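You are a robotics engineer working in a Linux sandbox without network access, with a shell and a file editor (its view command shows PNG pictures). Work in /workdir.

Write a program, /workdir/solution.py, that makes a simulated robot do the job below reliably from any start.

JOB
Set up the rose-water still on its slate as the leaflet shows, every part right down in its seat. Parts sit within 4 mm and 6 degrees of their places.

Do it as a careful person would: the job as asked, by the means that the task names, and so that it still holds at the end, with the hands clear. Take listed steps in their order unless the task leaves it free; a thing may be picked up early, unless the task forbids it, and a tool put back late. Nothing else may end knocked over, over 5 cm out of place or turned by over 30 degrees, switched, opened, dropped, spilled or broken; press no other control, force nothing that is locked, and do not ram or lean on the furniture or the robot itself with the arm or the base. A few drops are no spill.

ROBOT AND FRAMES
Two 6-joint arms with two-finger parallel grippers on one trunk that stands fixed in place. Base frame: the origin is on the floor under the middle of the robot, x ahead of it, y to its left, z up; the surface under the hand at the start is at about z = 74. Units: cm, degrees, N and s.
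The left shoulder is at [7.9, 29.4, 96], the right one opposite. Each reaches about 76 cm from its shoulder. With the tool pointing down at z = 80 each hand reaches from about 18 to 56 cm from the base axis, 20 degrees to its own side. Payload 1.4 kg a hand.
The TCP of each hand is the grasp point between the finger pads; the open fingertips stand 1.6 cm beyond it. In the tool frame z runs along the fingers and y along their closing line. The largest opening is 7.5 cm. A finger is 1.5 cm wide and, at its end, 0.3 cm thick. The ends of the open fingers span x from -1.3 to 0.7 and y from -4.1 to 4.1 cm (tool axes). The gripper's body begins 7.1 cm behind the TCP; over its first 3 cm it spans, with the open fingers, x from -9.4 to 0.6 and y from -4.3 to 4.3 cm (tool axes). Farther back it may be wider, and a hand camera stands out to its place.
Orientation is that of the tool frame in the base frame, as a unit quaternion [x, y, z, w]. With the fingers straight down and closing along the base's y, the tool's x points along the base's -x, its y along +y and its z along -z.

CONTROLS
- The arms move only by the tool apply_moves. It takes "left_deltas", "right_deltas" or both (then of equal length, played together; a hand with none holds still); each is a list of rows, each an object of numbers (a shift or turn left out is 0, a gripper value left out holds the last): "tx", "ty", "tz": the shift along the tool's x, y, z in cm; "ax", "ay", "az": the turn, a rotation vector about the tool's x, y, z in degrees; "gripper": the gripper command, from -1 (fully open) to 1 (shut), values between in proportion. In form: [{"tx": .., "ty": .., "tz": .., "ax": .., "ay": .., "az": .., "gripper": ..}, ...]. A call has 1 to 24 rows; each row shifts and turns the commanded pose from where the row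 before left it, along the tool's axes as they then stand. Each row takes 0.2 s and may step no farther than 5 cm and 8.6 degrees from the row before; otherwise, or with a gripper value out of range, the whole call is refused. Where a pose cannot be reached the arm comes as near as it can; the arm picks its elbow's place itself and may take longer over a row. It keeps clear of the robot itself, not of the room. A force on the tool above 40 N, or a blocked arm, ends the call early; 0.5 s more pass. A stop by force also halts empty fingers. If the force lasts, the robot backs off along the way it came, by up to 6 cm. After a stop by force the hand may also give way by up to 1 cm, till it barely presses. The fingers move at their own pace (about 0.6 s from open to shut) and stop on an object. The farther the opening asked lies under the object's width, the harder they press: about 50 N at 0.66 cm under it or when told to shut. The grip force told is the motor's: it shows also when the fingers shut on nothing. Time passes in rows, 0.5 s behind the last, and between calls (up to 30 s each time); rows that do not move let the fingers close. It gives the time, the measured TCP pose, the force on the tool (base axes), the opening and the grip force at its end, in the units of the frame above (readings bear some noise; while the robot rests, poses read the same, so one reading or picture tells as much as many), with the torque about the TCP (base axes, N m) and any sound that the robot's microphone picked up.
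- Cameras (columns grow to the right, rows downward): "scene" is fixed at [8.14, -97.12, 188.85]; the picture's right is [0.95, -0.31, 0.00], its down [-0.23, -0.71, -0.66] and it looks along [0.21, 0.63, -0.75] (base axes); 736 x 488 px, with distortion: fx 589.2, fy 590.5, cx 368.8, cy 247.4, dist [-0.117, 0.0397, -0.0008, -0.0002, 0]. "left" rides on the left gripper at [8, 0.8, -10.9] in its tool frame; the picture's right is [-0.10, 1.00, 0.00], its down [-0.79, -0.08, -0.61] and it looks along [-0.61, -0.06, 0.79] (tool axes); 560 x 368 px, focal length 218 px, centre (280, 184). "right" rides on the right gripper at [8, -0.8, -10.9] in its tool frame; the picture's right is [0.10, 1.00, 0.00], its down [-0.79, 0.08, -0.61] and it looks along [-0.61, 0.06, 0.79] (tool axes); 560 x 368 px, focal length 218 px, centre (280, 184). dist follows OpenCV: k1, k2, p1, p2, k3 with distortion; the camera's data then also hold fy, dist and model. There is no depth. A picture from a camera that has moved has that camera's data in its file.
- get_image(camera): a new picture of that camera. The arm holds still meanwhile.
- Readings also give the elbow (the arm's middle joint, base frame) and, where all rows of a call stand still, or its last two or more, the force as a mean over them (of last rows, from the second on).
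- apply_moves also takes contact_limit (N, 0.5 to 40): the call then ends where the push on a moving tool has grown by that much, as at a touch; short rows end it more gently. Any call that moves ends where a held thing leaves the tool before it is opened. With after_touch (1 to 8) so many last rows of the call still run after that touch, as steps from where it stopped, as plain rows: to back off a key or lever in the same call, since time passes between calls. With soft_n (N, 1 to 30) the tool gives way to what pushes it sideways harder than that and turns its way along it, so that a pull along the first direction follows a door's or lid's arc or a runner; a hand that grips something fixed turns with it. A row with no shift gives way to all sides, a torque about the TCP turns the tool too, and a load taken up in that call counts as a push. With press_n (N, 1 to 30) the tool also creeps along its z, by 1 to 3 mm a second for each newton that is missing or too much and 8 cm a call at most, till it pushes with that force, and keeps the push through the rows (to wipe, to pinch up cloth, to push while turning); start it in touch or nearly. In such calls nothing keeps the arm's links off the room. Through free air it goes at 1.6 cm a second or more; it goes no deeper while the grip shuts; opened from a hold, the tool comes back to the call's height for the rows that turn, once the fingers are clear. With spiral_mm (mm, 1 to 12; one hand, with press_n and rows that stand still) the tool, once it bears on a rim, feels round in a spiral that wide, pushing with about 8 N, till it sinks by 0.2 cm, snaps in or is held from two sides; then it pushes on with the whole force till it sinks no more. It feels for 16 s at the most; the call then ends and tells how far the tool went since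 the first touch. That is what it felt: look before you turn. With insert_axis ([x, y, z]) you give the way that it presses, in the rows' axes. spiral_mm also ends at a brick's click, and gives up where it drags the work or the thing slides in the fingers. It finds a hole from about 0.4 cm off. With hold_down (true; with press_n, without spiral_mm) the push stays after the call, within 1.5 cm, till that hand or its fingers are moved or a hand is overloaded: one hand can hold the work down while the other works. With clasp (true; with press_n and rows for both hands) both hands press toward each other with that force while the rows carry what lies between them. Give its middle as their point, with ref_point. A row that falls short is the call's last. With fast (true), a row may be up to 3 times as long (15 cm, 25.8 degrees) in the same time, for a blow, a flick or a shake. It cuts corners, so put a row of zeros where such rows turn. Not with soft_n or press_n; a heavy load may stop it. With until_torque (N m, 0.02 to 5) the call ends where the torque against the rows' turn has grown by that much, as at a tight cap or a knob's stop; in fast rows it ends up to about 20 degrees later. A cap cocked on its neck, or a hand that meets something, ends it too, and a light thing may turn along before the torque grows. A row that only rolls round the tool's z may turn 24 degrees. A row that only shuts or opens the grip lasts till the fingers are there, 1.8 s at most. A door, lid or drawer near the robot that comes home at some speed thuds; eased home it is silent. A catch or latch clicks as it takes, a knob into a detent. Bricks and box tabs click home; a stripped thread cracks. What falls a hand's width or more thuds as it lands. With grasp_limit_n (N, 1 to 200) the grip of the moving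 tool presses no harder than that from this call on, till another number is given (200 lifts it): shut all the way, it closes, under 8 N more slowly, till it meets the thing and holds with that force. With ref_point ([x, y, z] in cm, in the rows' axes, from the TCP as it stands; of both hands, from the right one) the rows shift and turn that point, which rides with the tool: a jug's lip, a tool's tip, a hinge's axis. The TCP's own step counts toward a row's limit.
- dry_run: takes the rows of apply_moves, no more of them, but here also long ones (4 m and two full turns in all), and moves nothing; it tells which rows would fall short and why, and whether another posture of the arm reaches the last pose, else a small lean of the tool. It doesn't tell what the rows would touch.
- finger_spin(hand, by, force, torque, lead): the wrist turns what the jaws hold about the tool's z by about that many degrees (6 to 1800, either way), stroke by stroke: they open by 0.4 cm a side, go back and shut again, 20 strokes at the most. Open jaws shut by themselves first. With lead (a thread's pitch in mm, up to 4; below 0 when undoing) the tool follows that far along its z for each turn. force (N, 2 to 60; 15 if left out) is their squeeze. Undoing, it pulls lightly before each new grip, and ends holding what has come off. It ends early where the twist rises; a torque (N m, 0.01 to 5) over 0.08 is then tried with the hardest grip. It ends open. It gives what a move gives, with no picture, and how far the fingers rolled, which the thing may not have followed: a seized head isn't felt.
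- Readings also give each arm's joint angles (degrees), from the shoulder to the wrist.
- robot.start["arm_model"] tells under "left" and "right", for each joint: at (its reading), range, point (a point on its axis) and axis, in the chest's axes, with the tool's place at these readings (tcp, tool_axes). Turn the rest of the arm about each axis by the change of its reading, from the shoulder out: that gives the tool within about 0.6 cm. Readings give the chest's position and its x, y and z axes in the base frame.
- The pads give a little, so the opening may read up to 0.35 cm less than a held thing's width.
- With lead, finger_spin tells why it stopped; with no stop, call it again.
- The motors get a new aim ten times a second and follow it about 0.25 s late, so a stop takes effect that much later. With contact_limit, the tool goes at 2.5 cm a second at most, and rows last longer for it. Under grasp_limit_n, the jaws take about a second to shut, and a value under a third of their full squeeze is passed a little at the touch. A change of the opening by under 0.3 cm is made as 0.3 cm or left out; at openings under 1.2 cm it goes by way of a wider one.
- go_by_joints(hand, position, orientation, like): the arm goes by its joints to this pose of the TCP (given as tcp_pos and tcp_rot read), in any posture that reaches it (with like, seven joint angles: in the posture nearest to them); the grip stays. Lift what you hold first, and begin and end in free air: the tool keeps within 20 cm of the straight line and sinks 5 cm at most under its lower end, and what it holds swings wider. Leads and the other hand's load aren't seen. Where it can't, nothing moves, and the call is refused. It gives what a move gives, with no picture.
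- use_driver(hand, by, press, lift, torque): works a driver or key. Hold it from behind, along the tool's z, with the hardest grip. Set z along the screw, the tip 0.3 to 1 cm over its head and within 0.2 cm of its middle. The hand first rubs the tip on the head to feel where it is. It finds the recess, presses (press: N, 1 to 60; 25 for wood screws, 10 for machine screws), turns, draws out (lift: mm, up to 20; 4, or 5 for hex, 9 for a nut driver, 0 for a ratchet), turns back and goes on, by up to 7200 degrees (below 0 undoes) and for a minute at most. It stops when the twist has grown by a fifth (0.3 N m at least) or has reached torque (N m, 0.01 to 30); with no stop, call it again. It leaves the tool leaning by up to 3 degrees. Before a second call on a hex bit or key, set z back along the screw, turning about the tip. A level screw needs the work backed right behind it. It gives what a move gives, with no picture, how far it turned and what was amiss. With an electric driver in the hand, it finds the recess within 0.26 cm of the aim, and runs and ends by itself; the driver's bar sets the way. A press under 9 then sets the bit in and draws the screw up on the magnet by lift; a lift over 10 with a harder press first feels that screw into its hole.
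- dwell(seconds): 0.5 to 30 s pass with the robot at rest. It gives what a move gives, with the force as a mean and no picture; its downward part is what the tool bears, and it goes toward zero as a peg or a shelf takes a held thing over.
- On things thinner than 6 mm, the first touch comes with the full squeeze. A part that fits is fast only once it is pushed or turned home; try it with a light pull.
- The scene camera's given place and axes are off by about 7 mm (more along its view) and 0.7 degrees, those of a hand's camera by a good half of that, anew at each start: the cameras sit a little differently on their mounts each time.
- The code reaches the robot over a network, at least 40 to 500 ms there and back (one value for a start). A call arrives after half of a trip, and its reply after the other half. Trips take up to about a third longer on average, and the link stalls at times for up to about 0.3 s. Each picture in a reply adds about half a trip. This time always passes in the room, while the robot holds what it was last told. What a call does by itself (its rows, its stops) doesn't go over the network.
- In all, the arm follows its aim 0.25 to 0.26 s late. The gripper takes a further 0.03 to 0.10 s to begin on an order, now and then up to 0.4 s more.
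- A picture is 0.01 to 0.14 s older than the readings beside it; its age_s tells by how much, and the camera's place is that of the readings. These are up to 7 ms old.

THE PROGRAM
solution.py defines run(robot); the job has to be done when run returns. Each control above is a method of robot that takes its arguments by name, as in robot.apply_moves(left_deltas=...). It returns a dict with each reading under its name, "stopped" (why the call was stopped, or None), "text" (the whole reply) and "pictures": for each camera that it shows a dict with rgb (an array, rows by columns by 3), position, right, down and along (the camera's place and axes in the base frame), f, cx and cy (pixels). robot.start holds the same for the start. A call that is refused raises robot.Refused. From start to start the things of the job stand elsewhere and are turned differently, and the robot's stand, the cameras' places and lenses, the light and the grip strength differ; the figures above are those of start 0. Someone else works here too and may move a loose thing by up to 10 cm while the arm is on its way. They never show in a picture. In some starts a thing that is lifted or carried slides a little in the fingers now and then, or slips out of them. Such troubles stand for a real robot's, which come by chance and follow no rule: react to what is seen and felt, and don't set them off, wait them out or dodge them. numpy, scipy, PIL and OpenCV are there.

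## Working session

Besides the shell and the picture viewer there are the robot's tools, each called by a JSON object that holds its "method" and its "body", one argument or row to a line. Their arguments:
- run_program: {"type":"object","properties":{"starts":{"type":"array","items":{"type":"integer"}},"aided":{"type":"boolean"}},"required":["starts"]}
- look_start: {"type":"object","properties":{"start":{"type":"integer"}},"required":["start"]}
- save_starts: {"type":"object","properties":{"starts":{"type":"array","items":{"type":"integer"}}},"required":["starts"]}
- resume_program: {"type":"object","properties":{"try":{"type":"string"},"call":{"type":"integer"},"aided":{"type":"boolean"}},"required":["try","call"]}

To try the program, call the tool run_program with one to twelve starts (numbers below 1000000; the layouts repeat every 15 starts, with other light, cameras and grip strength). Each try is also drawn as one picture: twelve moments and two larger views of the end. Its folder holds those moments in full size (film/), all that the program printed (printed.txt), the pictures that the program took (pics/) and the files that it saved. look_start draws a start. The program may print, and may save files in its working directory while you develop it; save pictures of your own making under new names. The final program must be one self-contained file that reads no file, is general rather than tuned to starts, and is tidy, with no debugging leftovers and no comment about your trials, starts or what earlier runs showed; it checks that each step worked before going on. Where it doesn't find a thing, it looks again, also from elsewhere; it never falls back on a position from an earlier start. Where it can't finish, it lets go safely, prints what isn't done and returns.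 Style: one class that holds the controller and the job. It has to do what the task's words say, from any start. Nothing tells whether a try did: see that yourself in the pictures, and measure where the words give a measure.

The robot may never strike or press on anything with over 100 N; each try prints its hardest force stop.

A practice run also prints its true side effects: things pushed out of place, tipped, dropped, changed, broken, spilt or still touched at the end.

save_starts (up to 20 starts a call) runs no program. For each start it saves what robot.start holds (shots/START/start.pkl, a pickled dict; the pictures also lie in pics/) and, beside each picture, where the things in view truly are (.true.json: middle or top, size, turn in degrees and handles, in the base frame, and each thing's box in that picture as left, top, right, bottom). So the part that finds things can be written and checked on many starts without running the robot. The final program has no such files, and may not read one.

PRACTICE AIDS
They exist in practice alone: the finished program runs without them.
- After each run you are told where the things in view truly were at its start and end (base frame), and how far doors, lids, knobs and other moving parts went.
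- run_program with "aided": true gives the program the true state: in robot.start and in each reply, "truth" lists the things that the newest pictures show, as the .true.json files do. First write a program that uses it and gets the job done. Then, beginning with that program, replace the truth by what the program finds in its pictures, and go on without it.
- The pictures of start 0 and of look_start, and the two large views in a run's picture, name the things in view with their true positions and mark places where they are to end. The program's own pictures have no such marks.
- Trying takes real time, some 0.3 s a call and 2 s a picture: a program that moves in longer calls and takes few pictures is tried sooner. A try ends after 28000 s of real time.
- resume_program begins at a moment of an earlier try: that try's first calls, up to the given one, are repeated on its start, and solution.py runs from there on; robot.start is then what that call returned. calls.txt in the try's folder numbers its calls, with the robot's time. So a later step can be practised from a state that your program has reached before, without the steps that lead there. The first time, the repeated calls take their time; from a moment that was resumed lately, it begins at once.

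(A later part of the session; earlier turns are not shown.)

```bash
cd /workdir && cat src/a_geo.py src/b_models.py src/c_arm.py
```

```text
"""Sets up the rose-water still on its slate in the order of the leaflet.

Every part has a small solid model. The hand cameras' pictures are matched against the models' edges, and one
Kalman filter keeps both the parts' poses and the arms' own errors. A planner picks grasps and paths that keep
clear of everything seen. Each part is lined up over its seat under both cameras, lowered, let go and checked.
Units are cm and degrees; twists hold cm and radians.
"""
from types import SimpleNamespace as Record

import cv2
import numpy as np
from scipy.linalg import block_diag
from scipy.ndimage import maximum_filter, maximum_filter1d
from scipy.sparse.csgraph import dijkstra
from scipy.spatial import ConvexHull, cKDTree
from scipy.spatial.transform import Rotation

X, Y, Z = np.eye(3)
inv, norm = np.linalg.inv, np.linalg.norm


# ---------------------------------------------------------------------------------------------------- poses

def unit(v):
    v = np.asarray(v, float)
    return v / np.maximum(norm(v, axis=-1, keepdims=True), 1e-12)


def skew(v):
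    return np.cross(np.eye(3), v)


def turn(axis, degrees):
    """The rotation about an axis, or one for each angle of an array."""
    K, a = skew(unit(axis)), np.radians(degrees)[..., None, None]
    return np.eye(3) + np.sin(a) * K + (1 - np.cos(a)) * (K @ K)


def pose(p=(0, 0, 0), R=np.eye(3)):
    p, R = np.asarray(p, float), np.asarray(R)
    T = np.zeros(np.broadcast_shapes(p.shape[:-1], R.shape[:-2]) + (4, 4))
    T[..., :3, :3], T[..., :3, 3], T[..., 3, 3] = R, p, 1
    return T


def spin(degrees):
    return pose(R=turn(Z, degrees))


def carry(T, points):
    return np.asarray(points, float) @ np.swapaxes(T[..., :3, :3], -1, -2) + T[..., None, :3, 3]


def twist(v, pivot=np.zeros(3)):
    R = Rotation.from_rotvec(v[3:]).as_matrix()
    return pose(v[:3] + pivot - R @ pivot, R)


def untwist(T):
    return np.r_[T[:3, 3], Rotation.from_matrix(T[:3, :3]).as_rotvec()]


def adjoint(T):
    R = T[:3, :3]
    return np.block([[R, skew(T[:3, 3]) @ R], [np.zeros((3, 3)), R]])


def angle(a, b):
    return np.degrees(np.arccos(np.clip((unit(a) * unit(b)).sum(-1), -1, 1)))


def grid(*axes):
    return np.stack(np.meshgrid(*axes, indexing='ij'), -1).reshape(-1, len(axes))


def ring(count):
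    a = (np.arange(count) + 0.5) * 2 * np.pi / count
    return np.c_[np.cos(a), np.sin(a), np.zeros(count)]


def spread(points, spacing):
    """Indices of a subset of the points that lie about so far apart."""
    return np.unique(np.floor(points / spacing).astype(int), axis=0, return_index=True)[1]


# --------------------------------------------------------------------------------------------------- solids

def segment_distance(points, a, b):
    d = b - a
    length2 = (d * d).sum(1)
    along = points @ d.T - (a * d).sum(1)
    t = np.clip(along / length2, 0, 1)
    square = (points ** 2).sum(1)[:, None] - 2 * points @ a.T + (a * a).sum(1) - t * (2 * along - t * length2)
    return np.sqrt(np.maximum(square.min(1), 0))


def lathe(paint, profile, at=(0, 0, 0)):
    """A turned solid; the profile lists radius, height, radius, height ... with the outer side going up."""
    a = np.reshape(np.array(profile, float), (-1, 2))
    b, at = np.roll(a, -1, 0), np.array(at, float)
    real = (a[:, 0] > 0) | (b[:, 0] > 0)
    normal = unit((b - a)[:, ::-1] * [1, -1])
    sharp = (normal * np.roll(normal, 1, 0)).sum(1) < 0.85
    creases, hoops, skin = [], [], []
    for i in np.flatnonzero(real):
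        if sharp[i] and a[i, 0] > 0:
            c = ring(int(14 + 14 * a[i, 0]))
            creases.append(np.c_[at + c * a[i, 0] + Z * a[i, 1], np.cross(Z, c)])
        j = (i + 1) % len(a)
        first = normal[i] if sharp[i] else unit(normal[i] + normal[i - 1])
        last = normal[i] if sharp[j] else unit(normal[i] + normal[j])
        count = int(norm(b[i] - a[i]) / 0.25 + 0.7)
        for k in range(count):
            t = (k + 0.5) / count
            (r, z), n = a[i] + t * (b[i] - a[i]), unit(first + t * (last - first))
            if n[0] > 0.05:
                hoops.append(np.r_[at + Z * z, Z, r, n])
            if k % 2 == 0:
                c = ring(int(5 + 11 * r))
                skin.append(np.c_[at + c * r + Z * z, c * n[0] + Z * n[1]])
    step, low = 0.025, np.array([0, a[:, 1].min() - 1.5])
    size = ((a.max(0) + 1.5 - low) / step).astype(int)
    q = low + (grid(*map(np.arange, size)) + 0.5) * step
    slope = (b[:, 0] - a[:, 0]) / np.where(a[:, 1] == b[:, 1], 1, b[:, 1] - a[:, 1])
    crossed = ((a[:, 1] > q[:, 1:]) != (b[:, 1] > q[:, 1:])) & (q[:, :1] < a[:, 0] + (q[:, 1:] - a[:, 1]) * slope)
    table = (segment_distance(q, a[real], b[real]) * (1 - 2 * (crossed.sum(1) % 2))).reshape(size)

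    def distance(points):
        r, z = np.hypot(points[:, 0] - at[0], points[:, 1] - at[1]) / step, (points[:, 2] - at[2] - low[1]) / step
        i, j = np.minimum(r, size[0] - 1), np.clip(z, 0, size[1] - 1)
        near, beyond = table[i.astype(int), j.astype(int)], np.hypot(r - i, z - j) * step
        return np.where(beyond > 0, np.sqrt(near ** 2 + beyond * (beyond + 2.9)), near)

    return Record(paint=paint, creases=creases, hoops=hoops, skin=skin, distance=distance)


def tube(paint, radius, path):
    """A round bar along a path."""
    path = np.reshape(np.array(path, float), (-1, 3))
    run = np.r_[0, np.cumsum(norm(np.diff(path, axis=0), axis=1))]
    centres = np.array([np.interp(np.arange(0.15, run[-1], 0.35), run, c) for c in path.T]).T
    axes = unit(np.gradient(centres, axis=0))
    u = unit(np.cross(axes, [0.61, 0.53, 0.59]))
    normals = [(c * u + s * np.cross(axes, u))[::2] for c, s, _ in ring(6)]
    return Record(paint=paint, creases=[], hoops=[np.r_[c, a, radius, 1, 0] for c, a in zip(centres, axes)],
                  skin=[np.c_[centres[::2] + radius * n, n] for n in normals],
                  distance=lambda points: segment_distance(points, path[:-1], path[1:]) - radius)


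def block(paint, corners):
    """The convex solid round the corners."""
    corners = np.reshape(np.array(corners, float), (-1, 3))
    hull = ConvexHull(corners)
    planes = hull.equations
    creases, skin = [], []
    for i, face in enumerate(hull.simplices):
        for k, j in enumerate(hull.neighbors[i]):
            if j > i and planes[i, :3] @ planes[j, :3] < 0.9:
                a, b = corners[np.delete(face, k)]
                count = int(norm(b - a) ** 0.75 / 0.3) + 1
                t = (np.arange(count)[:, None] + 0.5) / count
                creases.append(np.c_[a + t * (b - a), np.tile(unit(b - a), (count, 1))])
        a, b, c = corners[face]
        count = int(norm(np.cross(b - a, c - a)) ** 0.9) + 1
        w = (np.arange(1, count + 1)[:, None] * [0.7549, 0.5698] + 0.5) % 1
        w = np.where(w.sum(1, keepdims=True) > 1, 1 - w, w)
        skin.append(np.c_[a + w @ [b - a, c - a], np.tile(planes[i, :3], (count, 1))])
    planes = np.unique(planes.round(6), axis=0)
    low, high = corners.min(0), corners.max(0)

    def distance(points):
        d = (points @ planes[:, :3].T + planes[:, 3]).max(1)
        return np.where(d > 0, np.maximum(d, norm(points - np.clip(points, low, high), axis=1)), d)

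    return Record(paint=paint, creases=creases, hoops=[], skin=skin, distance=distance)


def box(paint, *spans):
    return block(paint, grid(*spans))


def solid(*pieces):
    """Joins pieces into one body with its sharp edges, smooth hoops, surface points and distance function."""
    def distance(points):
        return np.min([p.distance(points) for p in pieces], axis=0)

    def gather(field, width):
        rows = [np.vstack(getattr(p, field) + [np.zeros((0, width))]) for p in pieces]
        return np.vstack(rows), np.repeat([p.paint for p in pieces], [len(r) for r in rows])

    creases, hoops, (skin, paint) = gather('creases', 6)[0], gather('hoops', 9)[0], gather('skin', 6)
    outer = distance(skin[:, :3] + 0.05 * skin[:, 3:]) > 0
    cloud = np.vstack([creases[:, :3], skin[outer, :3]])
    low, high = cloud.min(0), cloud.max(0)
    shells = [np.vstack(p.creases + p.skin)[:, :3] for p in pieces]
    return Record(creases=creases, hoops=hoops, skin=skin[outer], paint=paint[outer], distance=distance, cloud=cloud,
                  shells=[points[ConvexHull(points).vertices] for points in shells],
                  low=low, high=high, centre=(low + high) / 2, radius=norm(cloud - (low + high) / 2, axis=1).max())


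def outline(body, eye):
    """Points and tangents of the edges that a body could show to an eye given in the body's frame."""
    centre, axis, r, nr, nz = np.split(body.hoops, [3, 6, 7, 8], axis=1)
    height = ((eye - centre) * axis).sum(1, keepdims=True)
    out = eye - centre - height * axis
    cos = (r - nz * height / nr) / np.maximum(norm(out, axis=1, keepdims=True), 1e-6)
    rows = [body.creases]
    for side in (1, -1):
        radial = cos * unit(out) + side * np.sqrt(np.maximum(1 - cos ** 2, 0)) * np.cross(axis, unit(out))
        points = centre + r * radial
        rows.append(np.c_[points, unit(np.cross(nr * radial + nz * axis, points - eye))][abs(cos[:, 0]) < 1])
    return np.vstack(rows)


def blocked(body, eye, points, margin=0.0):
    """Whether the body, grown by the margin, stands between each point and the eye (all in the body's frame)."""
    far = norm(eye - points, axis=1)
    ray = (eye - points) / far[:, None] + 1e-9
    a, b = (body.low - margin - 0.1 - points) / ray, (body.high + margin + 0.1 - points) / ray
    t, end = np.maximum(np.minimum(a, b).max(1), 0.1), np.minimum(np.maximum(a, b).min(1), far)
    hit = np.zeros(len(points), bool)
    live = np.flatnonzero(t < end)
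    while len(live):
        d = body.distance(points[live] + t[live, None] * ray[live]) - margin
        hit[live] = d < -0.02
        t[live] += np.maximum(d, 0.08)
        live = live[~hit[live] & (t[live] < end[live])]
    return hit


# ------------------------------------------------------------------------------------------------ the things

TABLE = 74.0
SLATE, SOCKETS, STEPPED, DRILLED, LEAFLET = 'slate base', (90, 210, 330), 'stepped rest', 'drilled rest', 'leaflet'
BURNER, BOTTLE, WICK, CONE = 'spirit burner', 'receiving bottle', 'wick holder', 'steel drip cone'
STOVE, TRIPOD, BOILER, POT = 'black stove ring', 'black tripod', 'copper boiler', 'cooler pot'
SIEVE, COIL, COLUMN, HELMET = 'petal sieve', 'cooling coil', 'petal column', 'copper helmet'
PIPE, DIAL = 'vapour pipe', 'dial thermometer'


def make_leaflet():
    """The leaning card and the space behind it; only its face is matched with pictures."""
    wedge = solid(block('white', [(x, y, z) for x in (-21.05, 21.05) for y, z in ((0, 0), (13.9, 26.3), (19, 0))]))
    wedge.creases = wedge.creases[wedge.creases[:, 1] < 0.1 + wedge.creases[:, 2] * 13.9 / 26.3]
    wedge.skin = wedge.skin[wedge.skin[:, 4] < -0.5]
    return wedge


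def make_bodies():
    """The solid of each thing, standing upright on its origin."""
    turns = np.linspace(0, 4, 57)
    helix = np.c_[3.35 * np.cos(2 * np.pi * turns), 3.35 * np.sin(2 * np.pi * turns), 3.7 + 1.025 * turns]
    feet = [turn(Z, a) @ X * 4.7 for a in SOCKETS]
    return {
        SLATE: solid(
            box('slate', (-14.95, 14.95), (-7.45, 7.45), (0.4, 1.8)),
            *[lathe('brass', [r, 1.8, r + 0.3, 1.8, r + 0.3, 2.27, r, 2.27], x * X)
              for r, x in ((5.55, -7.5), (2.8, -7.5), (2.0, 8.5))],
            *[lathe('brass', [.42, 1.8, .8, 1.8, .8, 2.6, .66, 2.6, .42, 2.33], f + 8.5 * X) for f in feet]),
        LEAFLET: make_leaflet(),
        STOVE: solid(lathe('black', [5.15, 0, 5.38, 0, 5.38, 7.75, 5.5, 7.75, 5.5, 8, 5.15, 8])),
        TRIPOD: solid(
            lathe('black', [3.4, 10.8, 5.2, 10.8, 5.2, 11.3, 4.6, 11.3, 4.6, 11.8, 4.3, 11.8, 4.3, 11.3, 3.4, 11.3]),
            *[lathe('black', [0, 0, .32, 0, .32, 10.8, 0, 10.8], f) for f in feet]),
        BOILER: solid(
            lathe('copper', [0, 0, 4.95, 0, 4.95, .8, 5.8, .85, 5.95, 1.3, 6.05, 2.8, 5.85, 4.5, 5.5, 5.55, 5.1, 6,
                             4.4, 6.45, 2.95, 7.1, 2.95, 8.8, 2.7, 8.8, 2.7, 7, 2.25, 7, 2.25, 6.7, 0, 6.7]),
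            *[tube('brass', .22, [s * 5.6, -1.4, 4.75, s * 8.05, -1.4, 5.8, s * 8.05, 1.4, 5.8, s * 5.6, 1.4, 4.75])
              for s in (1, -1)]),
        POT: solid(lathe('copper', [.52, 0, 4.12, 0, 4.12, 7.4, 4.2, 7.4, 4.2, 7.6, 3.95, 7.6, 3.95, .3, 1.12, .3,
                                    1.12, 1.4, .72, 1.4, .52, 1.1])),
        DRILLED: solid(box('wood', (-12.25, 12.25), (-3.5, 3.5), (0, 3.4))),
        STEPPED: solid(box('wood', (-10.2, 10.2), (-2.4, 2.4), (0, 1.8)),
                       box('wood', (-10.2, -5.8), (-2.4, 2.4), (0, 6.8))),
        PIPE: solid(
            lathe('copper', [0, 5, .5, 5, .5, 6.2, .65, 6.2, .65, 10.1, .38, 10.1, .3, 9.9, .3, 8, 0, 8], -8 * X),
            lathe('brass', [0, 6.2, .95, 6.2, .95, 6.55, 0, 6.55], -8 * X),
            tube('copper', .57, [-7.4, 0, 7.66, -4, 0, 8, 6.6, 0, 5.4, 7.6, 0, 4.7, 8, 0, 3.55, 8, 0, 1.75]),
            lathe('brass', [0, 1.2, .95, 1.2, .95, 1.55, 0, 1.55], 8 * X),
            lathe('copper', [0, 0, .5, 0, .5, 1.2, 0, 1.2], 8 * X)),
        HELMET: solid(lathe('copper', [0, 0, 2.6, 0, 2.6, .8, 3.05, .8, 3.05, 1, 2.85, 1, 3.4, 1.8, 3.6, 2.3, 3.6, 2.75,
                                       3.4, 3.3, 2.85, 4.1, 2, 4.7, .95, 5.2, .95, 6.8, .77, 6.8, .62, 6.6, .62, 5.2,
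                                       0, 5.2])),
        COLUMN: solid(lathe('copper', [2.35, 0, 2.6, 0, 2.6, .8, 3.05, .8, 3.05, 1, 2.87, 1, 2.87, 5.6, 2.97, 5.6,
                                       2.97, 5.8, 2.68, 5.8, 2.68, 1, 2.35, 1])),
        COIL: solid(
            lathe('copper', [0, 0, .43, 0, .43, 2.6, 0, 2.6]),
            lathe('brass', [0, 2.6, 1, 2.6, 1, 3.2, 0, 3.2]),
            tube('copper', .35, np.vstack([[0.6, 0, 3.05], helix, [0.6, 0, 8.95]])),
            lathe('brass', [0, 8.9, .65, 8.9, .95, 9.4, .95, 11.8, .78, 11.8, .63, 11.6, .63, 10, 0, 10])),
        BURNER: solid(lathe('brass', [0, 0, 2.7, 0, 2.7, 2.1, 2.55, 2.3, 1.2, 2.6, 1.2, 3.2, .9, 3.2, .78, 3.05,
                                      .78, 2, 0, 2])),
        SIEVE: solid(lathe('copper', [0, 0, 2.6, 0, 2.6, .25, 0, .25]),
                     lathe('brass', [0, .25, .35, .25, .35, 1.55, .6, 1.55, .6, 2.7, .52, 2.8, 0, 2.8])),
        BOTTLE: solid(lathe('glass', [0, 0, 1.88, 0, 1.88, 4.25, .92, 5.4, .92, 6.6, .65, 6.6, .65, 4.5, 0, 4.5])),
        DIAL: solid(lathe('steel', [0, 0, .2, 0, .2, 2.1, 1.75, 2.1, 1.75, 3.05, 0, 3.05]),
                    lathe('white', [0, 3, 1.62, 3, 1.62, 3.1, 0, 3.1])),
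        CONE: solid(lathe('steel', [0, 0, .45, 0, .45, 1.8, 1, 1.8, 1, 2, 2, 3, 2, 3.8, 1.88, 3.8, 1.88, 3.1,
                                    .27, 1.9, 0, 1.9])),
        WICK: solid(lathe('brass', [0, 0, .65, 0, .65, 1, 1.1, 1, 1.1, 1.85, .4, 1.85, .4, 2.3, 0, 2.3]),
                    lathe('white', [0, 2.3, .33, 2.3, .33, 2.9, 0, 2.9])),
    }


def make_finger(side):
    """One finger in the tool's frame, with its pad at y = 0."""
    cuts = [[(x, side * y, z) for x in across for y in through] for z, across, through in (
        (1.58, (0, .6), (-.08, .21)), (1, (-.67, .68), (-.06, .28)), (-1.3, (-2.92, .68), (.05, .71)),
        (-6.1, (-7.1, .72), (.34, 2.65)))]
    finger = solid(*[block('black', a + b) for a, b in zip(cuts, cuts[1:])])
    finger.creases = finger.creases[(abs(finger.creases[:, 5]) > 0.1) | (finger.creases[:, 2] > 1.5)]
    return finger


# --------------------------------------------------------------------------------------------------- the arms

UPPER_ARM, FOREARM, FOREARM_BEND, WRIST = 26.4, 25.224, 13.76, 7.4
HAND = np.array([4.41, 0, 16.63])
DOWN = np.diag([-1.0, 1, -1])
LOWEST, HIGHEST = np.array([-85, -60, 21, -85, 18, -114]), np.array([85, 112, 168, 85, 162, 114])
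STIFFNESS = np.radians([80, 80, 80, 10, 10, 10])
FINGER_BALLS, HAND_BALLS, ARM_BALLS = 54, 75, 84
DRAG, DRAG_SPREAD = np.array([[0.25, 0.9, 0.5, 0.5, 0.3, 0.35], [0.08, 0.2, 0.3, 0.3, 0.1, 0.1]])


def forward(arm, q):
    """The tool's pose at joint angles q, and a point on each joint's axis and its direction."""
    q = np.moveaxis(np.asarray(q, float), -1, 0)
    plane = turn(Z, -arm.side * q[0])
    lower = plane @ turn(Y, q[1] + q[2] + q[3] - 180)
    R = lower @ turn(X, arm.side * (q[4] - 90)) @ turn(Z, arm.side * q[5]) @ DOWN
    shoulder = arm.root + 2 * plane[..., 0]
    elbow = shoulder + UPPER_ARM * (plane @ turn(Y, q[1]))[..., 2]
    wrist = elbow + FOREARM * (plane @ turn(Y, q[1] + q[2] - FOREARM_BEND))[..., 2]
    hand = wrist - WRIST * lower[..., 2]
    points = [arm.root + 0 * hand, shoulder, elbow, wrist, hand, hand]
    axes = [-arm.side * plane[..., 2], *[plane[..., 1]] * 3, arm.side * lower[..., 0], -arm.side * R[..., 2]]
    return pose(hand + R @ HAND, R), np.stack(points, -2), np.stack(axes, -2)


def backward(arm, T):
    """The joint angles for tool poses; nan where they are out of reach."""
    R = T[..., :3, :3]
    hand = T[..., :3, 3] - R @ HAND - arm.root
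    heading = np.degrees(np.arctan2(hand[..., 1], hand[..., 0]))
    M = turn(Z, -heading) @ R @ DOWN
    pitch = np.arctan2(M[..., 0, 2], M[..., 2, 2]) + np.pi
    out = np.hypot(hand[..., 0], hand[..., 1]) - 2 - WRIST * np.sin(pitch)
    up = hand[..., 2] - WRIST * np.cos(pitch)
    cos = (out ** 2 + up ** 2 - UPPER_ARM ** 2 - FOREARM ** 2) / (2 * UPPER_ARM * FOREARM)
    bend = np.arccos(np.where(abs(cos) <= 1, cos, np.nan))
    lean = np.degrees(np.arctan2(out, up) - np.arctan2(FOREARM * np.sin(bend), UPPER_ARM + FOREARM * cos))
    elbow = np.degrees(bend) + FOREARM_BEND
    return np.stack([-arm.side * heading, lean, elbow, np.degrees(pitch) - lean - elbow,
                     90 - arm.side * np.degrees(np.arcsin(np.clip(M[..., 1, 2], -1, 1))),
                     arm.side * np.degrees(np.arctan2(M[..., 1, 0], M[..., 1, 1]))], -1)


def burden(arm, q):
    """Roughly the torque of the arm's own weight on each joint, in N m."""
    T, points, axes = forward(arm, q)
    masses = [(points[..., j:j + 2, :].mean(-2), kg, j) for j, kg in ((1, 1.4), (2, 0.9), (3, 0.45))]
    masses.append((points[..., 4, :] + 6 * T[..., :3, 2], 1.0, 4))
    return sum((axes * np.cross(at[..., None, :] - points, -0.0981 * kg * Z)).sum(-1) * (np.arange(6) <= last)
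               for at, kg, last in masses)


def tool_turn(heading, pitch, roll=0.0):
    """The tool leaning by pitch from straight down toward a heading, with its camera below."""
    return turn(Z, heading) @ turn(Y, -np.asarray(pitch)) @ DOWN @ turn(Z, roll)


def strain(q):
    """How awkward postures are; inf at the joints' ends."""
    spare = np.minimum(q - LOWEST, HIGHEST - q)
    cost = (np.maximum(1 - spare / 14, 0) ** 2).sum(-1) + ((q[..., 4] - 90) / 90) ** 2 + (q[..., 5] / 150) ** 2
    return np.where((spare > 0).all(-1), cost, np.inf)


def hand_balls(side, width):
    """Balls that fill a hand, in the tool's frame: x, y, z, radius and the gap each should keep."""
    balls = []
    for z in (1.47, 0.8, 0.1, -0.7, -1.5, -2.4, -3.5, -4.8, -6.2):
        r, front, back, gap = (np.interp(-z, [-1.6, 1.5, 6.3], v) for v in
                               ([.13, .38, 1.3], [.62, .7, .7], [-.2, -2.9, -7.1], [.3, .5, 1]))
        balls += [(x, s * (width / 2 + r), z, r, gap) for x in np.linspace(back + r, front - r, 3) for s in (1, -1)]
    balls += [(x, y, -8.5, 1.7, 1.2) for x in (-1, -3.3, -5.6, -7.9) for y in (-3.2, 0, 3.2)]
    balls += [(x, 0.1 * side * x, -13 + 0.15 * x, 0.8, 1.2) for x in (0, 1.5, 3, 4.5, 6, 7.5)]
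    return np.array(balls + [(8.6, 0.85 * side, -11.7, 1.45, 1), (-4.4, 0, -12.5, 3.4, 1.5), (-4.4, 0, -16.6, 4.3, 2)])


def link_balls(joints):
    """Balls along the forearm and the upper arm, given the points on the joints' axes."""
    shares = np.array([(0, 0, 1 - t, t) for t in np.linspace(1, 0, 6)] + [(0, t, 1 - t, 0) for t in (.25, .5, .75)])
    centres = shares @ joints[..., :4, :]
    return np.concatenate([centres, np.broadcast_to([4.4, 2], centres.shape[:-1] + (2,))], -1)
```

```bash
cd /workdir && cat src/d_image.py src/e_grips.py
```

```text
# ------------------------------------------------------------------------------------------------- pictures

def project(view, points):
    return points[..., :2] / np.maximum(points[..., 2:], 1e-3) * view.f + view.middle


def in_frame(view, points):
    pixels = project(view, points)
    return (points[..., 2] > 3) & (pixels > 3).all(-1) & (pixels < view.size - 4).all(-1)


def lookup(image, pixels, *layer):
    """The values at the nearest pixels of an image, or of the given layers of a stack."""
    column, row = (np.clip(pixels[..., i] + 0.5, 0, image.shape[-1 - i] - 1).astype(int) for i in (0, 1))
    return image[(*layer, row, column)]


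def sample(image, pixels):
    flat = pixels.reshape(-1, 2).astype(np.float32)
    padded = np.resize(flat, (len(flat) // 4096 + 1, 4096, 2))
    values = cv2.remap(image, padded, None, cv2.INTER_CUBIC, borderMode=cv2.BORDER_REPLICATE)
    return values.reshape(-1, 3)[:len(flat)].reshape(pixels.shape[:-1] + (3,))


def tones(rgb):
    """Brightness and two colour differences, scaled so that their edges compare."""
    r, g, b = np.moveaxis(cv2.GaussianBlur(rgb.astype(np.float32), (0, 0), 0.5), 2, 0)
    return np.dstack([0.3 * r + 0.55 * g + 0.15 * b, 1.2 * (r - g), 0.9 * (g - b)])


def edge_normals(view, T, edges):
    """Where a body's edge points fall in the picture, and the normals there; T is its pose from the camera."""
    pixels = project(view, carry(T, edges[:, :3]))
    return pixels, unit(project(view, carry(T, edges[:, :3] + 0.01 * edges[:, 3:])) - pixels)[:, ::-1] * [1, -1]


def edge_peaks(image, pixels, normals, reach=4):
    """For each pixel the offsets along its normal at which the picture has an edge, and their weights."""
    t = np.arange(-reach - 1, reach + 1.1, 0.5)
    tangents = normals[:, ::-1] * [1, -1]
    lines = pixels[:, None] + t[:, None] * normals[:, None]
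    left, mid, right = (sample(image, lines + s * tangents[:, None]) for s in (-0.8, 0, 0.8))
    profile = (left + mid + right) / 3
    slope = norm(profile[:, 2:] - profile[:, :-2], axis=2)
    across = 1.6 * norm(right - left, axis=2)[:, 2:-2]
    before, here, after = slope[:, :-2], slope[:, 1:-1], slope[:, 2:]
    floor = 2.5 + 0.04 * np.maximum(profile[:, 2:-2, 0], 0)
    peak = (here > before) & (here >= after) & (here > 0.4 * maximum_filter1d(here, 11, axis=1))
    weight = peak * here ** 2 / (here ** 2 + floor ** 2 + across ** 2) * np.sqrt(here / (here + 4 * floor))
    offset = t[2:-2] + 0.25 * np.clip((after - before) / np.maximum(2 * here - before - after, 1e-6), -1, 1)
    best = np.argsort(-weight, axis=1)[:, :4]
    return np.take_along_axis(offset, best, 1), np.take_along_axis(weight, best, 1)


def edge_maps(view, blur):
    """How clearly each pixel lies on an edge of each of eight directions."""
    if not view.maps:
        gx, gy = cv2.Sobel(view.tones, -1, 1, 0) / 8, cv2.Sobel(view.tones, -1, 0, 1) / 8
        xx, xy, yy = (gx * gx).sum(2), (gx * gy).sum(2), (gy * gy).sum(2)
        floor = (3 + 0.05 * view.tones[..., 0]) ** 2
        along = [xx * np.cos(a) ** 2 + xy * np.sin(2 * a) + yy * np.sin(a) ** 2 for a in np.arange(8) * np.pi / 8]
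        view.maps[0] = np.array([a / (a + floor + 6 * (xx + yy - a)) for a in along], np.float16)
    if blur not in view.maps:
        side = 2 * int(4 * blur + 3) + 1
        view.maps[blur] = np.array([cv2.GaussianBlur(m, (0, 0), blur) - cv2.blur(m, (side, side))
                                    for m in view.maps[0].astype(np.float32)], np.float16)
    return view.maps[blur]


def crowding(pixels):
    """Weights that make each stretch of edge count alike, however many points fall on it."""
    return 1 / cKDTree(pixels).query_ball_point(pixels, 2.5, return_length=True)


def match_edges(sights, covariance, rng, tries=2500):
    """The twist, within a covariance, that best lays a body's edges on the edges of some pictures.

    Each sight is a view, the body's pose from its camera, and the edge points that show there.
    """
    probes = []
    for view, T, edges in sights:
        pixels, normals = edge_normals(view, T, edges)
        weights = crowding(pixels)
        some = rng.random(len(edges)) < weights * 420 / len(sights) / weights.sum()
        heading = np.round(np.arctan2(normals[some, 1], normals[some, 0]) * 8 / np.pi).astype(int) % 8
        probes.append((view, T, edges[some, :3], heading))
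    root = np.linalg.cholesky(covariance + 1e-10 * np.eye(6))
    best, draws = np.zeros((1, 6)), rng.normal(size=(tries, 6))
    for blur in (3.5, 3.5, 2, 2, 2, 1, 1, 1):
        draws = np.vstack([best, draws])
        twists = draws @ root.T
        moves = pose(twists[:, :3], Rotation.from_rotvec(twists[:, 3:]).as_matrix())
        score = np.hstack([lookup(edge_maps(view, blur), project(view, carry(T @ moves, points)), heading)
                           for view, T, points, heading in probes]).mean(1, dtype=np.float32)
        best = draws[np.argsort(0.002 / blur * (draws ** 2).sum(1) - score)[:30]]
        scatter = np.linalg.cholesky(np.cov(best.T) + 1e-4 * np.eye(6))
        draws = best[rng.integers(len(best), size=tries // 3)] + 0.6 * rng.normal(size=(tries // 3, 6)) @ scatter.T
    return root @ best[:4].mean(0)


def pixel_slopes(view, T, points, normals):
    """How far each edge point moves along its normal for each twist of its body."""
    seen = carry(T, points)
    pull = np.c_[normals, -(normals * seen[:, :2]).sum(1) / seen[:, 2]] * view.f / seen[:, 2:] @ T[:3, :3]
    return np.c_[pull, np.cross(points, pull)]


# Each paint's range of brightness, redness and blueness, as logarithms against the table's colour.
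PAINTS = {'slate': (-1.3, -.55, -.18, 0, .15, .42), 'brass': (-1.3, .1, 0, .36, -1.3, -.25),
          'black': (-2.6, -1, -.12, .12, -.2, .35), 'copper': (-2, -.2, .3, 1.4, -.9, .05),
          'wood': (-1.3, -.4, .1, .27, -.3, .02), 'steel': (-1.1, .25, -.15, -.02, .12, .4),
          'glass': (-.55, -.05, -.22, -.07, .17, .35), 'white': (-.1, .4, -.15, -.05, .22, .42),
          'table': (-.45, .2, -.04, .05, -.1, .1)}
CELL, FIELD_CORNER, FIELD_SIZE = 0.5, np.array([22.0, -80]), (148, 320)
CELLS = np.c_[FIELD_CORNER + CELL * grid(*map(np.arange, FIELD_SIZE)), np.full(np.prod(FIELD_SIZE), TABLE)]


def tint(rgb, table):
    r, g, b = np.moveaxis(np.log((cv2.GaussianBlur(rgb.astype(np.float32), (0, 0), 0.6) + 8) / (table + 8)), 2, 0)
    return np.dstack([g, r - g, b - g]).astype(np.float32)


def paint_share(view, paint):
    """How well each pixel fits a paint."""
    low, high = np.array(PAINTS[paint], np.float32).reshape(3, 2).T
    off = (view.tint - np.clip(view.tint, low, high)) / np.float32([0.15, 0.04, 0.07])
    return np.exp(-0.5 * (off ** 2).sum(-1))


def paint_volume(views, paints, levels):
    """For cells over the table, by level, how far the views agree that something with these paints is there."""
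    total = np.zeros((levels, *FIELD_SIZE, 2), np.float32)
    for view in views:
        share = np.max([paint_share(view, paint) for paint in paints], axis=0)
        layer = np.dstack([view.open * (share - 0.3), view.open])
        seen = carry(inv(view.T), CELLS)
        weight = ((seen[:, 2] > 3) * 45 / np.maximum(norm(seen, axis=1), 30)).reshape(*FIELD_SIZE, 1).astype(np.float32)
        camera = np.array([[view.f, 0, view.middle[0]], [0, view.f, view.middle[1]], Z]) @ inv(view.T)[:3]
        for k in range(levels):
            plane = [[0, CELL, FIELD_CORNER[0]], [CELL, 0, FIELD_CORNER[1]], [0, 0, TABLE + k * CELL], Z]
            total[k] += weight * cv2.warpPerspective(layer, camera @ plane, FIELD_SIZE[::-1],
                                                     flags=cv2.INTER_LINEAR | cv2.WARP_INVERSE_MAP)
    return total[..., 0] / (total[..., 1] + 0.4)


def table_top(views):
    """How far each cell lies inside the rim of the table that the views show."""
    bare = cv2.erode(np.uint8(paint_volume(views, ['table'], 1)[0] > 0.2), np.ones((3, 3)))
    labels = cv2.connectedComponents(bare)[1]
    largest = np.argwhere(labels == np.bincount(labels.ravel())[1:].argmax() + 1)[:, ::-1]
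    top = cv2.fillConvexPoly(np.zeros(FIELD_SIZE, np.uint8), cv2.convexHull(largest.astype(np.int32)), 1)
    return cv2.distanceTransform(np.pad(top, 1), cv2.DIST_L2, 5)[1:-1, 1:-1].ravel() * CELL


def paint_fit(volume, body, T):
    """For each cell, how well the body at the pose T over that cell fills a volume and leaves its surround free."""
    skin = body.skin[carry(T, body.skin[:, :3])[:, 2] < (len(volume) - 1) * CELL]
    skin = skin[(np.arange(60) * 0.618 % 1 * len(skin)).astype(int)]
    inside, halo, foot = (carry(T, skin[:, :3] + out * skin[:, 3:]) for out in (-0.1, 1.2, 2.5))
    halo = np.vstack([halo, foot * [1, 1, 0]])
    halo = halo[(body.distance(carry(inv(T), halo)) > 0.9) & (halo[:, 2] > -0.5)]
    fit, padded = 0, np.pad(volume, ((0, 0), (50, 50), (50, 50)))
    for points, weight in ((inside, 1), (halo, -0.75)):
        for i, j, k in np.round(points / CELL).astype(int) + [50, 50, 0]:
            level = padded[np.clip(k, 0, len(volume) - 1)]
            fit = fit + level[i:i + FIELD_SIZE[0], j:j + FIELD_SIZE[1]] * np.float32(weight / len(points))
    return fit


# --------------------------------------------------------------------------------------------- seats and grips

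def step(part, base, x, z, clear, *mouths, turns=0):
    """A part sits at x, z on its base, comes down from clear above that, and enters a mouth at each further height.

    A part that isn't free to face any way has so many turns that are alike.
    """
    return Record(part=part, base=base, seat=pose([x, 0, z]), clear=clear, mouths=mouths, turns=turns)


STEPS = {s.part: s for s in (
    step(BURNER, SLATE, -7.5, 1.8, 3, 0.5), step(BOTTLE, SLATE, 8.5, 1.8, 3.5, 0.5),
    step(WICK, BURNER, 0, 2.2, 3.5, 1.0), step(CONE, BOTTLE, 0, 4.8, 4.3, 1.8),
    step(STOVE, SLATE, -7.5, 1.8, 7.5, 0.5), step(TRIPOD, SLATE, 8.5, 1.8, 11, 0.8, turns=3),
    step(BOILER, STOVE, 0, 7.0, 3.5, 1.0, turns=2), step(POT, TRIPOD, 0, 11.2, 3, 0.55),
    step(SIEVE, BOILER, 0, 7.0, 4.3, 1.8), step(COIL, POT, 0, -1.2, 11, 5.5, 2.4),
    step(COLUMN, BOILER, 0, 8.0, 4, 0.8), step(HELMET, COLUMN, 0, 5.0, 3.3, 0.8),
    step(PIPE, HELMET, 8, 0.6, 3.5, 1.2, turns=1), step(DIAL, PIPE, -8, 8.0, 4.2, 2.1))}
PECKS = np.vstack([np.zeros((3, 3)), 0.16 * ring(5)[[0, 2, 4, 1, 3]]])

# For things that aren't round: the turn after which they look alike, and the turns that colours can't tell apart.
UNROUND = {SLATE: (360, [0, 180]), LEAFLET: (360, [0]), STEPPED: (360, [0, 180]), DRILLED: (180, [0]), PIPE: (360, [0]),
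           BOILER: (180, np.arange(0, 180, 15)), TRIPOD: (120, np.arange(0, 120, 10)), COIL: (90, np.arange(0, 360, 45))}
ROUNDS = [(LEAFLET, STOVE, TRIPOD), (DRILLED, STEPPED, BOILER, POT), (PIPE, HELMET, COLUMN, COIL, BURNER, BOTTLE),
          (SIEVE, CONE, DIAL, WICK)]
# Where a hand goes to look over the table: heading, distance, height, pitch and the heading that it looks toward.
SURVEY = [(22, 28, 102, 12), (30, 39, 97, 28, -38), (2, 42, 100, 18), (-22, 36, 98, 26, 35), (-28, 38, 102, 24),
          (-45, 30, 102, 12), (-5, 25, 101, 5)]
STANDS = [(PIPE, STEPPED, pose(0.6 * Z)), (WICK, DRILLED, pose([9.75, 0, 2.4])), (WICK, DRILLED, pose([-9.75, 0, 2.4]))]

# Where a part can be held: a frame whose z runs along what is pinched, how far aside the pads meet, their gap.
HOLDS = {
    BURNER: [(pose(1.55 * Z), 0, 5.4)], BOTTLE: [(pose(3.2 * Z), 0, 3.76), (pose(6.05 * Z), 0, 1.84)],
    WICK: [(pose(z * Z), 0, 2.2) for z in (1.6, 1.85)], CONE: [(pose(3.4 * Z), 0, 4)],
    STOVE: [(pose(7 * Z), side * 5.3, 0.3) for side in (1, -1)],
    TRIPOD: [(pose(11.1 * Z), side * 4.3, 1.8) for side in (1, -1)],
    BOILER: [(pose(8.2 * Z), 0, 5.9)], POT: [(pose(6.6 * Z), side * 4.05, 0.22) for side in (1, -1)],
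    SIEVE: [(pose(2.25 * Z), 0, 1.2)], COIL: [(pose(10.8 * Z), 0, 1.9), (pose(1.3 * Z), 0, 0.86)],
    COLUMN: [(pose(z * Z), 0, 5.74) for z in (3.5, 5)], HELMET: [(pose(6.1 * Z), 0, 1.9)],
    PIPE: [(pose([-8, 0, 9.3]), 0, 1.3), (pose([8, 0, 2.7]), 0, 1.14), (pose([0, 0, 7.02], turn(Y, 103.8)), 0, 1.14)],
    DIAL: [(pose(2.6 * Z), 0, 3.5)]}
SQUEEZE = {BOTTLE: 18, CONE: 18, DIAL: 18, WICK: 20, SIEVE: 25}
WEIGHTS = {STOVE: 1.9, TRIPOD: 1.1, BOILER: 1.7, POT: 0.9, COIL: 0.8, COLUMN: 0.5, HELMET: 0.6, BURNER: 0.5}
TIPPY = (COIL, CONE, DIAL)
SPINS, APPROACH, LIFT = 36, 5.5, 4
ALL_ROUND = spin(np.arange(SPINS)[:, None] * 360 / SPINS)


def make_grips(name):
    """The hand's poses in a part's frame, by spin and kind, with each kind's gap between the pads and its cost."""
    pitches = np.arange(-172, 181, 8) if name in (PIPE, COIL) else np.arange(-110, 111, 5)
    kinds = [(frame, pose(aside * Y, tool_turn(0, pitch)) @ pose([-x, 0, -z]), gap, z ** 2 * 0.5)
             for frame, aside, gap in HOLDS[name] for pitch in pitches for x, z in ((0, 0), (0, 0.6), (0.25, 1.1))]
    frames, local, gaps, costs = map(np.array, zip(*kinds))
    return Record(name=name, T=frames @ ALL_ROUND @ local, gap=gaps, cost=costs)


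def opening(gap, spare=3.0):
    return np.minimum(gap + spare, 7.5)


def resting_poses(name, body):
    """The poses in which a part lies still on a flat top at z = 0, the upright one first."""
    if name == PIPE:
        return [pose(0.8 * Z, turn(X, side)) for side in (90, -90)]
    r, z = np.hypot(*body.cloud[:, :2].T), body.cloud[:, 2]
    outlines = np.r_[np.c_[r, z], np.c_[-r, z]].round(2)
    hull, weight = ConvexHull(outlines), np.array([0, body.skin[:, 2].mean()])
    poses = {0: np.eye(4)}
    for (a, b), (nr, nz, offset) in zip(outlines[hull.simplices], hull.equations):
        if nr > -0.01 and (weight - a) @ (b - a) > 0 and (weight - b) @ (a - b) > 0 and norm(b - a) > 1:
            tilt = np.degrees(np.arctan2(abs(nr), -nz))
            poses.setdefault(round(tilt / 6), pose(-offset * Z, turn(Y, tilt)))
    return list(poses.values())


def box_distance(points, low, high):
    return norm(points - np.clip(points, low, high), axis=-1)


def ball_distance(points, balls):
    square = (points ** 2).sum(1)[:, None] - 2 * points @ balls[:, :3].T + (balls[:, :3] ** 2).sum(1)
    return (np.sqrt(np.maximum(square, 0)) - balls[:, 3]).min(1)
```

```bash
cd /workdir && cat src/f_class.py src/g_see.py
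```

```text
# ---------------------------------------------------------------------------------------------------- the job

def sigmas(shift, degrees):
    """The covariance of a twist with these spreads, given for all three axes or for each."""
    return np.diag(np.r_[np.broadcast_to(shift, 3), np.radians(np.broadcast_to(degrees, 3))] ** 2)


ARM_ERRORS = [np.diag(np.radians([0.8, 0.8, 0.8, 3.5, 3.5, 2.5]) ** 2),
              np.diag(np.radians([0.05, 0.06, 0.1, 0.5, 0.7, 0.3]) ** 2),
              sigmas(0.9, 0.9), sigmas(0.07, 0.22), sigmas(0.35, 0.45)]
WANDER = slice(18, 24)


class Setback(Exception):
    """A step didn't go as planned."""


class StillBuilder:
    """Sees, plans and moves for the whole job."""

    def __init__(self, robot):
        self.robot = robot
        self.rng = np.random.default_rng(1)
        self.fingers = {side: make_finger(side) for side in (1, -1)}
        self.palm = solid(box('black', (-9.6, 1), (-6.4, 6.4), (-11, -6)))
        self.things = {name: Record(name=name, body=body, T=None, holder=None, misses=0, at=slice(60 + 6 * i, 66 + 6 * i))
                       for i, (name, body) in enumerate(make_bodies().items())}
        for name in STEPS:
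            self.things[name].grips = make_grips(name)
        self.arms = [Record(name=name, side=side, root=np.array([6, 30 * side, 96.0]), at=slice(at, at + 30),
                            held=None, table=[], seen_at=np.eye(4), lag=np.c_[np.zeros(6), DRAG],
                            lag_doubt=np.array([np.diag([1, s ** 2]) for s in DRAG_SPREAD]))
                     for name, side, at in (('left', 1, 0), ('right', -1, 30))]
        self.x = np.zeros(60 + 6 * len(self.things))
        self.P = block_diag(*ARM_ERRORS * 2, np.zeros((len(self.x) - 60,) * 2))
        self.seated, self.inland, self.lost = [], None, {}
        self.read(robot.start)
        for arm in self.arms:
            arm.aim = arm.q
            arm.mount = inv(forward(arm, arm.q)[0]) @ self.camera_reading(robot.start['pictures'][arm.name])

    # ------------------------------------------------------------------------------------------ what is known
    # The state holds five sixes for each arm (joint offsets, joint give under load, the base's place, a slowly
    # wandering rest and the camera's mount) and a twist for each thing, which rides with the hand that holds it.

    def read(self, reply):
        for arm in self.arms:
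            turned = Rotation.from_quat(reply[arm.name + '_tcp_rot']).as_matrix()
            arm.q = backward(arm, pose(reply[arm.name + '_tcp_pos'], turned))
            if np.isnan(arm.q).any():
                arm.q = np.delete(np.array(reply[arm.name + '_joint angles'], float), 2)
            arm.width = reply[arm.name + '_grip_width']
        return reply

    @staticmethod
    def camera_reading(picture):
        axes = np.array([picture['right'], picture['down'], picture['along']], float).T
        return pose(picture['position'], Rotation.from_matrix(axes).as_matrix())

    def other(self, arm):
        return self.arms[arm is self.arms[0]]

    def posture(self, arm, q):
        """The hand's true pose at joint readings q, and the true points and axes of the joints."""
        offsets, give, base, wander, _ = self.x[arm.at].reshape(5, 6)
        T, points, axes = forward(arm, q + np.degrees(offsets + give * burden(arm, q)))
        base = twist(base, arm.root)
        return base @ T @ twist(wander), carry(base, points), axes

    def hand(self, arm):
        return self.posture(arm, arm.q)[0]

    def joints_for(self, arm, T):
        """The joint readings at which the hand truly has the poses T."""
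        offsets, give, base, wander, _ = self.x[arm.at].reshape(5, 6)
        q = backward(arm, inv(twist(base, arm.root)) @ T @ inv(twist(wander)))
        q = np.where(q[..., 2:3] > FOREARM_BEND + 7, q, np.nan) - np.degrees(offsets)
        return q - np.degrees(give * burden(arm, q))

    def hand_link(self, arm, q):
        """The hand's pose, and its twist in the base frame for each change of the state."""
        T, points, axes = self.posture(arm, q)
        joints = np.c_[np.cross(points, axes), axes].T
        A = np.zeros((6, len(self.x)))
        A[:, arm.at][:, :24] = np.hstack([joints, joints * burden(arm, q), adjoint(pose(arm.root)), adjoint(T)])
        return T, A

    def linked(self, parent, T, at):
        """The pose and twists of something that sits at T on a parent, with its own twist in the state."""
        T, A = parent[0] @ T @ twist(self.x[at]), parent[1].copy()
        A[:, at] = adjoint(T)
        return T, A

    def parent_link(self, arm):
        return self.hand_link(arm, arm.q) if arm else (np.eye(4), np.zeros((6, len(self.x))))

    def place(self, thing):
        return self.hand(thing.holder) @ thing.T if thing.holder else thing.T

    def settle_state(self):
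        for thing in self.things.values():
            if thing.T is not None:
                thing.T = thing.T @ twist(self.x[thing.at])
            self.x[thing.at] = 0

    def put(self, thing, T, covariance):
        """Starts a thing's estimate afresh."""
        thing.T, thing.misses = T, 0
        self.P[thing.at], self.P[:, thing.at] = 0, 0
        self.loosen(thing, covariance)

    def loosen(self, thing, covariance):
        self.P[thing.at, thing.at] += covariance

    def hand_over(self, thing, arm):
        """From now on the thing rides with that arm's hand, or with none."""
        T, A = self.linked(self.parent_link(thing.holder), thing.T, thing.at)
        parent = self.parent_link(arm)
        F = np.eye(len(self.x))
        F[thing.at] = adjoint(inv(T)) @ (A - parent[1])
        self.P = F @ self.P @ F.T
        (arm or thing.holder).held = thing if arm else None
        (arm or thing.holder).lag_doubt[:, 0, 0] += 0.1
        thing.T, thing.holder = inv(parent[0]) @ T, arm

    def learn(self, A, error, noise):
        """Takes in a measurement that is off by the error and changes by A with the state."""
        gain = self.P @ A.T @ inv(A @ self.P @ A.T + noise)
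        self.x += gain @ error
        self.P = self.P - gain @ A @ self.P

    # ------------------------------------------------------------------------------------------------- seeing

    def shoot(self, arm):
        """A new view from a hand's camera."""
        picture = self.robot.get_image(camera=arm.name)['pictures'][arm.name]
        q = backward(arm, self.camera_reading(picture) @ inv(arm.mount))
        arm.q = arm.q if np.isnan(q).any() else q
        rgb = np.asarray(picture['rgb'])
        return Record(arm=arm, q={a.name: a.q for a in self.arms}, width={a.name: a.width for a in self.arms},
                      f=picture['f'], middle=np.array([picture['cx'], picture['cy']]) - 0.5, rgb=rgb,
                      size=np.array(rgb.shape[1::-1]), tones=tones(rgb), maps={}, support={})

    def stage(self, view):
        """All that the view's camera may see: the pose of each from the camera, and its twists for the state."""
        hands = {arm.name: self.hand_link(arm, view.q[arm.name]) for arm in self.arms}
        view.T, A_camera = self.linked(hands[view.arm.name], view.arm.mount, slice(view.arm.at.stop - 6, view.arm.at.stop))
        links = {}
        for name, (T, A) in hands.items():
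            for side, body in self.fingers.items():
                links[name, side] = body, T @ pose(Y * side * view.width[name] / 2), A
            links[name, 0] = self.palm, T, A
        for name, thing in self.things.items():
            if thing.T is not None:
                parent = hands[thing.holder.name] if thing.holder else self.parent_link(None)
                links[name] = thing.body, *self.linked(parent, thing.T, thing.at)
        return {key: Record(key=key, body=body, T=inv(view.T) @ T, A=adjoint(inv(T)) @ (A - A_camera))
                for key, (body, T, A) in links.items()}

    def hidden(self, view, items, points):
        """Which points, given from the camera, are out of the picture or behind something."""
        out = ~in_frame(view, points)
        other = self.other(view.arm)
        balls = self.balls(other, view.q[other.name], view.width[other.name])[FINGER_BALLS:]
        centres, far = carry(inv(view.T), balls[:, :3]), norm(points, axis=1, keepdims=True)
        along = np.clip(points @ centres.T / far, 0, far)
        out |= ((centres ** 2).sum(1) - 2 * along * (points @ centres.T / far) + along ** 2 < balls[:, 3] ** 2).any(1)
        for item in items.values():
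            centre = carry(item.T, [item.body.centre])[0]
            along = np.clip(points @ centre / far[:, 0], 0, far[:, 0])
            live = np.flatnonzero(~out & (norm(points * along[:, None] / far - centre, axis=1) < item.body.radius + 0.2))
            if len(live):
                back = inv(item.T)
                out[live] = blocked(item.body, back[:3, 3], carry(back, points[live]))
        return out

    def show_edges(self, view, items, only=None):
        """Gives each item the edge points that it shows in the view; returns the items that show enough."""
        drawn = []
        for item in items.values():
            centre = carry(item.T, [item.body.centre])[0]
            aside = angle(centre, Z) - np.degrees(np.arcsin(min(item.body.radius / norm(centre), 1)))
            if aside < 57 and (item.key == only if only else item.body is not self.palm and item.key != LEAFLET):
                edges = outline(item.body, inv(item.T)[:3, 3])
                item.edges = edges[np.arange(len(edges)) * 0.618 % 1 < 32 / norm(centre)]
                drawn.append(item)
        if not drawn:
            return []
        out = self.hidden(view, items, np.vstack([carry(item.T, item.edges[:, :3]) for item in drawn]))
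        for item, gone in zip(drawn, np.split(out, np.cumsum([len(item.edges) for item in drawn]))):
            item.edges = item.edges[~gone]
        return [item for item in drawn if len(item.edges) >= 12]

    def line_up(self, view):
        """Moves the state roughly onto the picture wherever it is too unsure for matching edge by edge."""
        kept = self.P
        shown = self.show_edges(view, self.stage(view))
        groups = {}
        for item in shown:
            thing = self.things.get(item.key)
            loose = thing and (thing.holder or thing.name in view.doubted)
            groups.setdefault(item.key if loose else item.key[0] if thing is None else 'table', []).append(item)
        for key in sorted(groups, key=lambda key: (key != view.arm.name, key != 'table')):
            now = self.stage(view)
            lead = now[max(groups[key], key=lambda item: len(item.edges)).key]
            offsets = [inv(lead.T) @ now[item.key].T for item in groups[key]]
            edges = np.vstack([np.c_[carry(T, item.edges[:, :3]), item.edges[:, 3:] @ T[:3, :3].T]
                               for T, item in zip(offsets, groups[key])])
            covariance = lead.A @ self.P @ lead.A.T
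            J = pixel_slopes(view, lead.T, edges[:, :3], edge_normals(view, lead.T, edges)[1])
            if ((J @ covariance) * J).sum(1).mean() > 1 and len(edges) >= 30:
                found = match_edges([(view, lead.T, edges)], covariance * 1.5, self.rng)
                self.learn(lead.A, found, sigmas(0.01, 0.03))
        self.P = kept

    def absorb(self, view, doubted=()):
        """Updates the state from a view's edges, and notes how well each thing in it is borne out."""
        for arm in self.arms:
            T = forward(arm, view.q[arm.name])[0]
            travel = untwist(inv(arm.seen_at) @ T)
            memory = np.exp(-norm(travel[:3]) / 25 - norm(travel[3:]))
            at = np.arange(len(self.x))[arm.at][WANDER]
            self.x[at] *= memory
            self.P[at] *= memory
            self.P[:, at] *= memory
            self.P[np.ix_(at, at)] += (1 - memory ** 2) * ARM_ERRORS[3]
            arm.seen_at = T
        prior, view.doubted = self.x.copy(), doubted
        self.line_up(view)
        shown = self.show_edges(view, self.stage(view))
        for item in shown:
            item.pixels, item.normals = edge_normals(view, item.T, item.edges)
            item.offsets, item.weights = edge_peaks(view.tones, item.pixels, item.normals)
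            item.share, item.slack = crowding(item.pixels), np.zeros(6)
        for blur in (1.5, 1.5, 1.2, 1, 0.8, 0.8, 0.7, 0.7):
            now, info, pull = self.stage(view), np.zeros_like(self.P), np.zeros_like(self.x)
            for item in shown:
                item.T, item.A = now[item.key].T, now[item.key].A
                self.weigh_edges(view, item, blur)
                info += item.A.T @ item.info @ item.A
                pull += item.A.T @ item.pull
            P = np.linalg.solve(np.eye(len(self.x)) + self.P @ info, self.P)
            step = prior + P @ (pull + info @ (self.x - prior)) - self.x
            self.x = self.x + step
            for item in shown:
                item.slack = item.play @ (item.pull - item.info @ item.A @ step)
        self.P = (P + P.T) / 2
        self.settle_state()
        view.support = {item.key: Record(share=item.support, length=item.share.sum()) for item in shown}
        return view

    @staticmethod
    def weigh_edges(view, item, blur):
        """What an item's edges say about its pose from the camera, allowing for faults of its model."""
        T = item.T @ twist(item.slack)
        shift = ((project(view, carry(T, item.edges[:, :3])) - item.pixels) * item.normals).sum(1)
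        near = item.weights * np.exp(-0.5 * ((item.offsets - shift[:, None]) / blur) ** 2)
        total = near.sum(1)
        error = (near * item.offsets).sum(1) / np.maximum(total, 1e-9) - shift
        weight = item.share * total / (total + 0.15)
        item.support = weight.sum() / item.share.sum()
        weight *= 0.6 * np.clip((item.support - 0.3) / 0.15, 0, 1)
        J = pixel_slopes(view, T, item.edges[:, :3], item.normals)
        info = J.T @ (J * weight[:, None])
        middle = item.edges[:, :3].mean(0)
        ray, size = inv(T)[:3, 3] - middle, 0.5 + norm(item.edges[:, :3].std(0))
        play = sigmas(0.015 + 0.0012 * norm(ray), 2 / size)
        play[:3, :3] += np.outer(ray, ray) * ((0.025 + 0.0008 * norm(ray)) / size) ** 2
        item.play = adjoint(pose(middle)) @ play @ adjoint(pose(middle)).T
        soften = inv(np.eye(6) + info @ item.play)
        item.info, item.pull = soften @ info, soften @ (J.T @ (weight * error) + info @ item.slack)

    def look(self, arm, *doubted):
        """Takes in a new view, and counts for each thing how often in a row it hasn't been where it should be."""
        view = self.absorb(self.shoot(arm), [thing.name for thing in doubted])
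        for name, support in view.support.items():
            if name in self.things and support.length > 20 and not 0.33 < support.share < 0.45:
                self.things[name].misses = self.things[name].misses + 1 if support.share < 0.4 else 0
        return view
```

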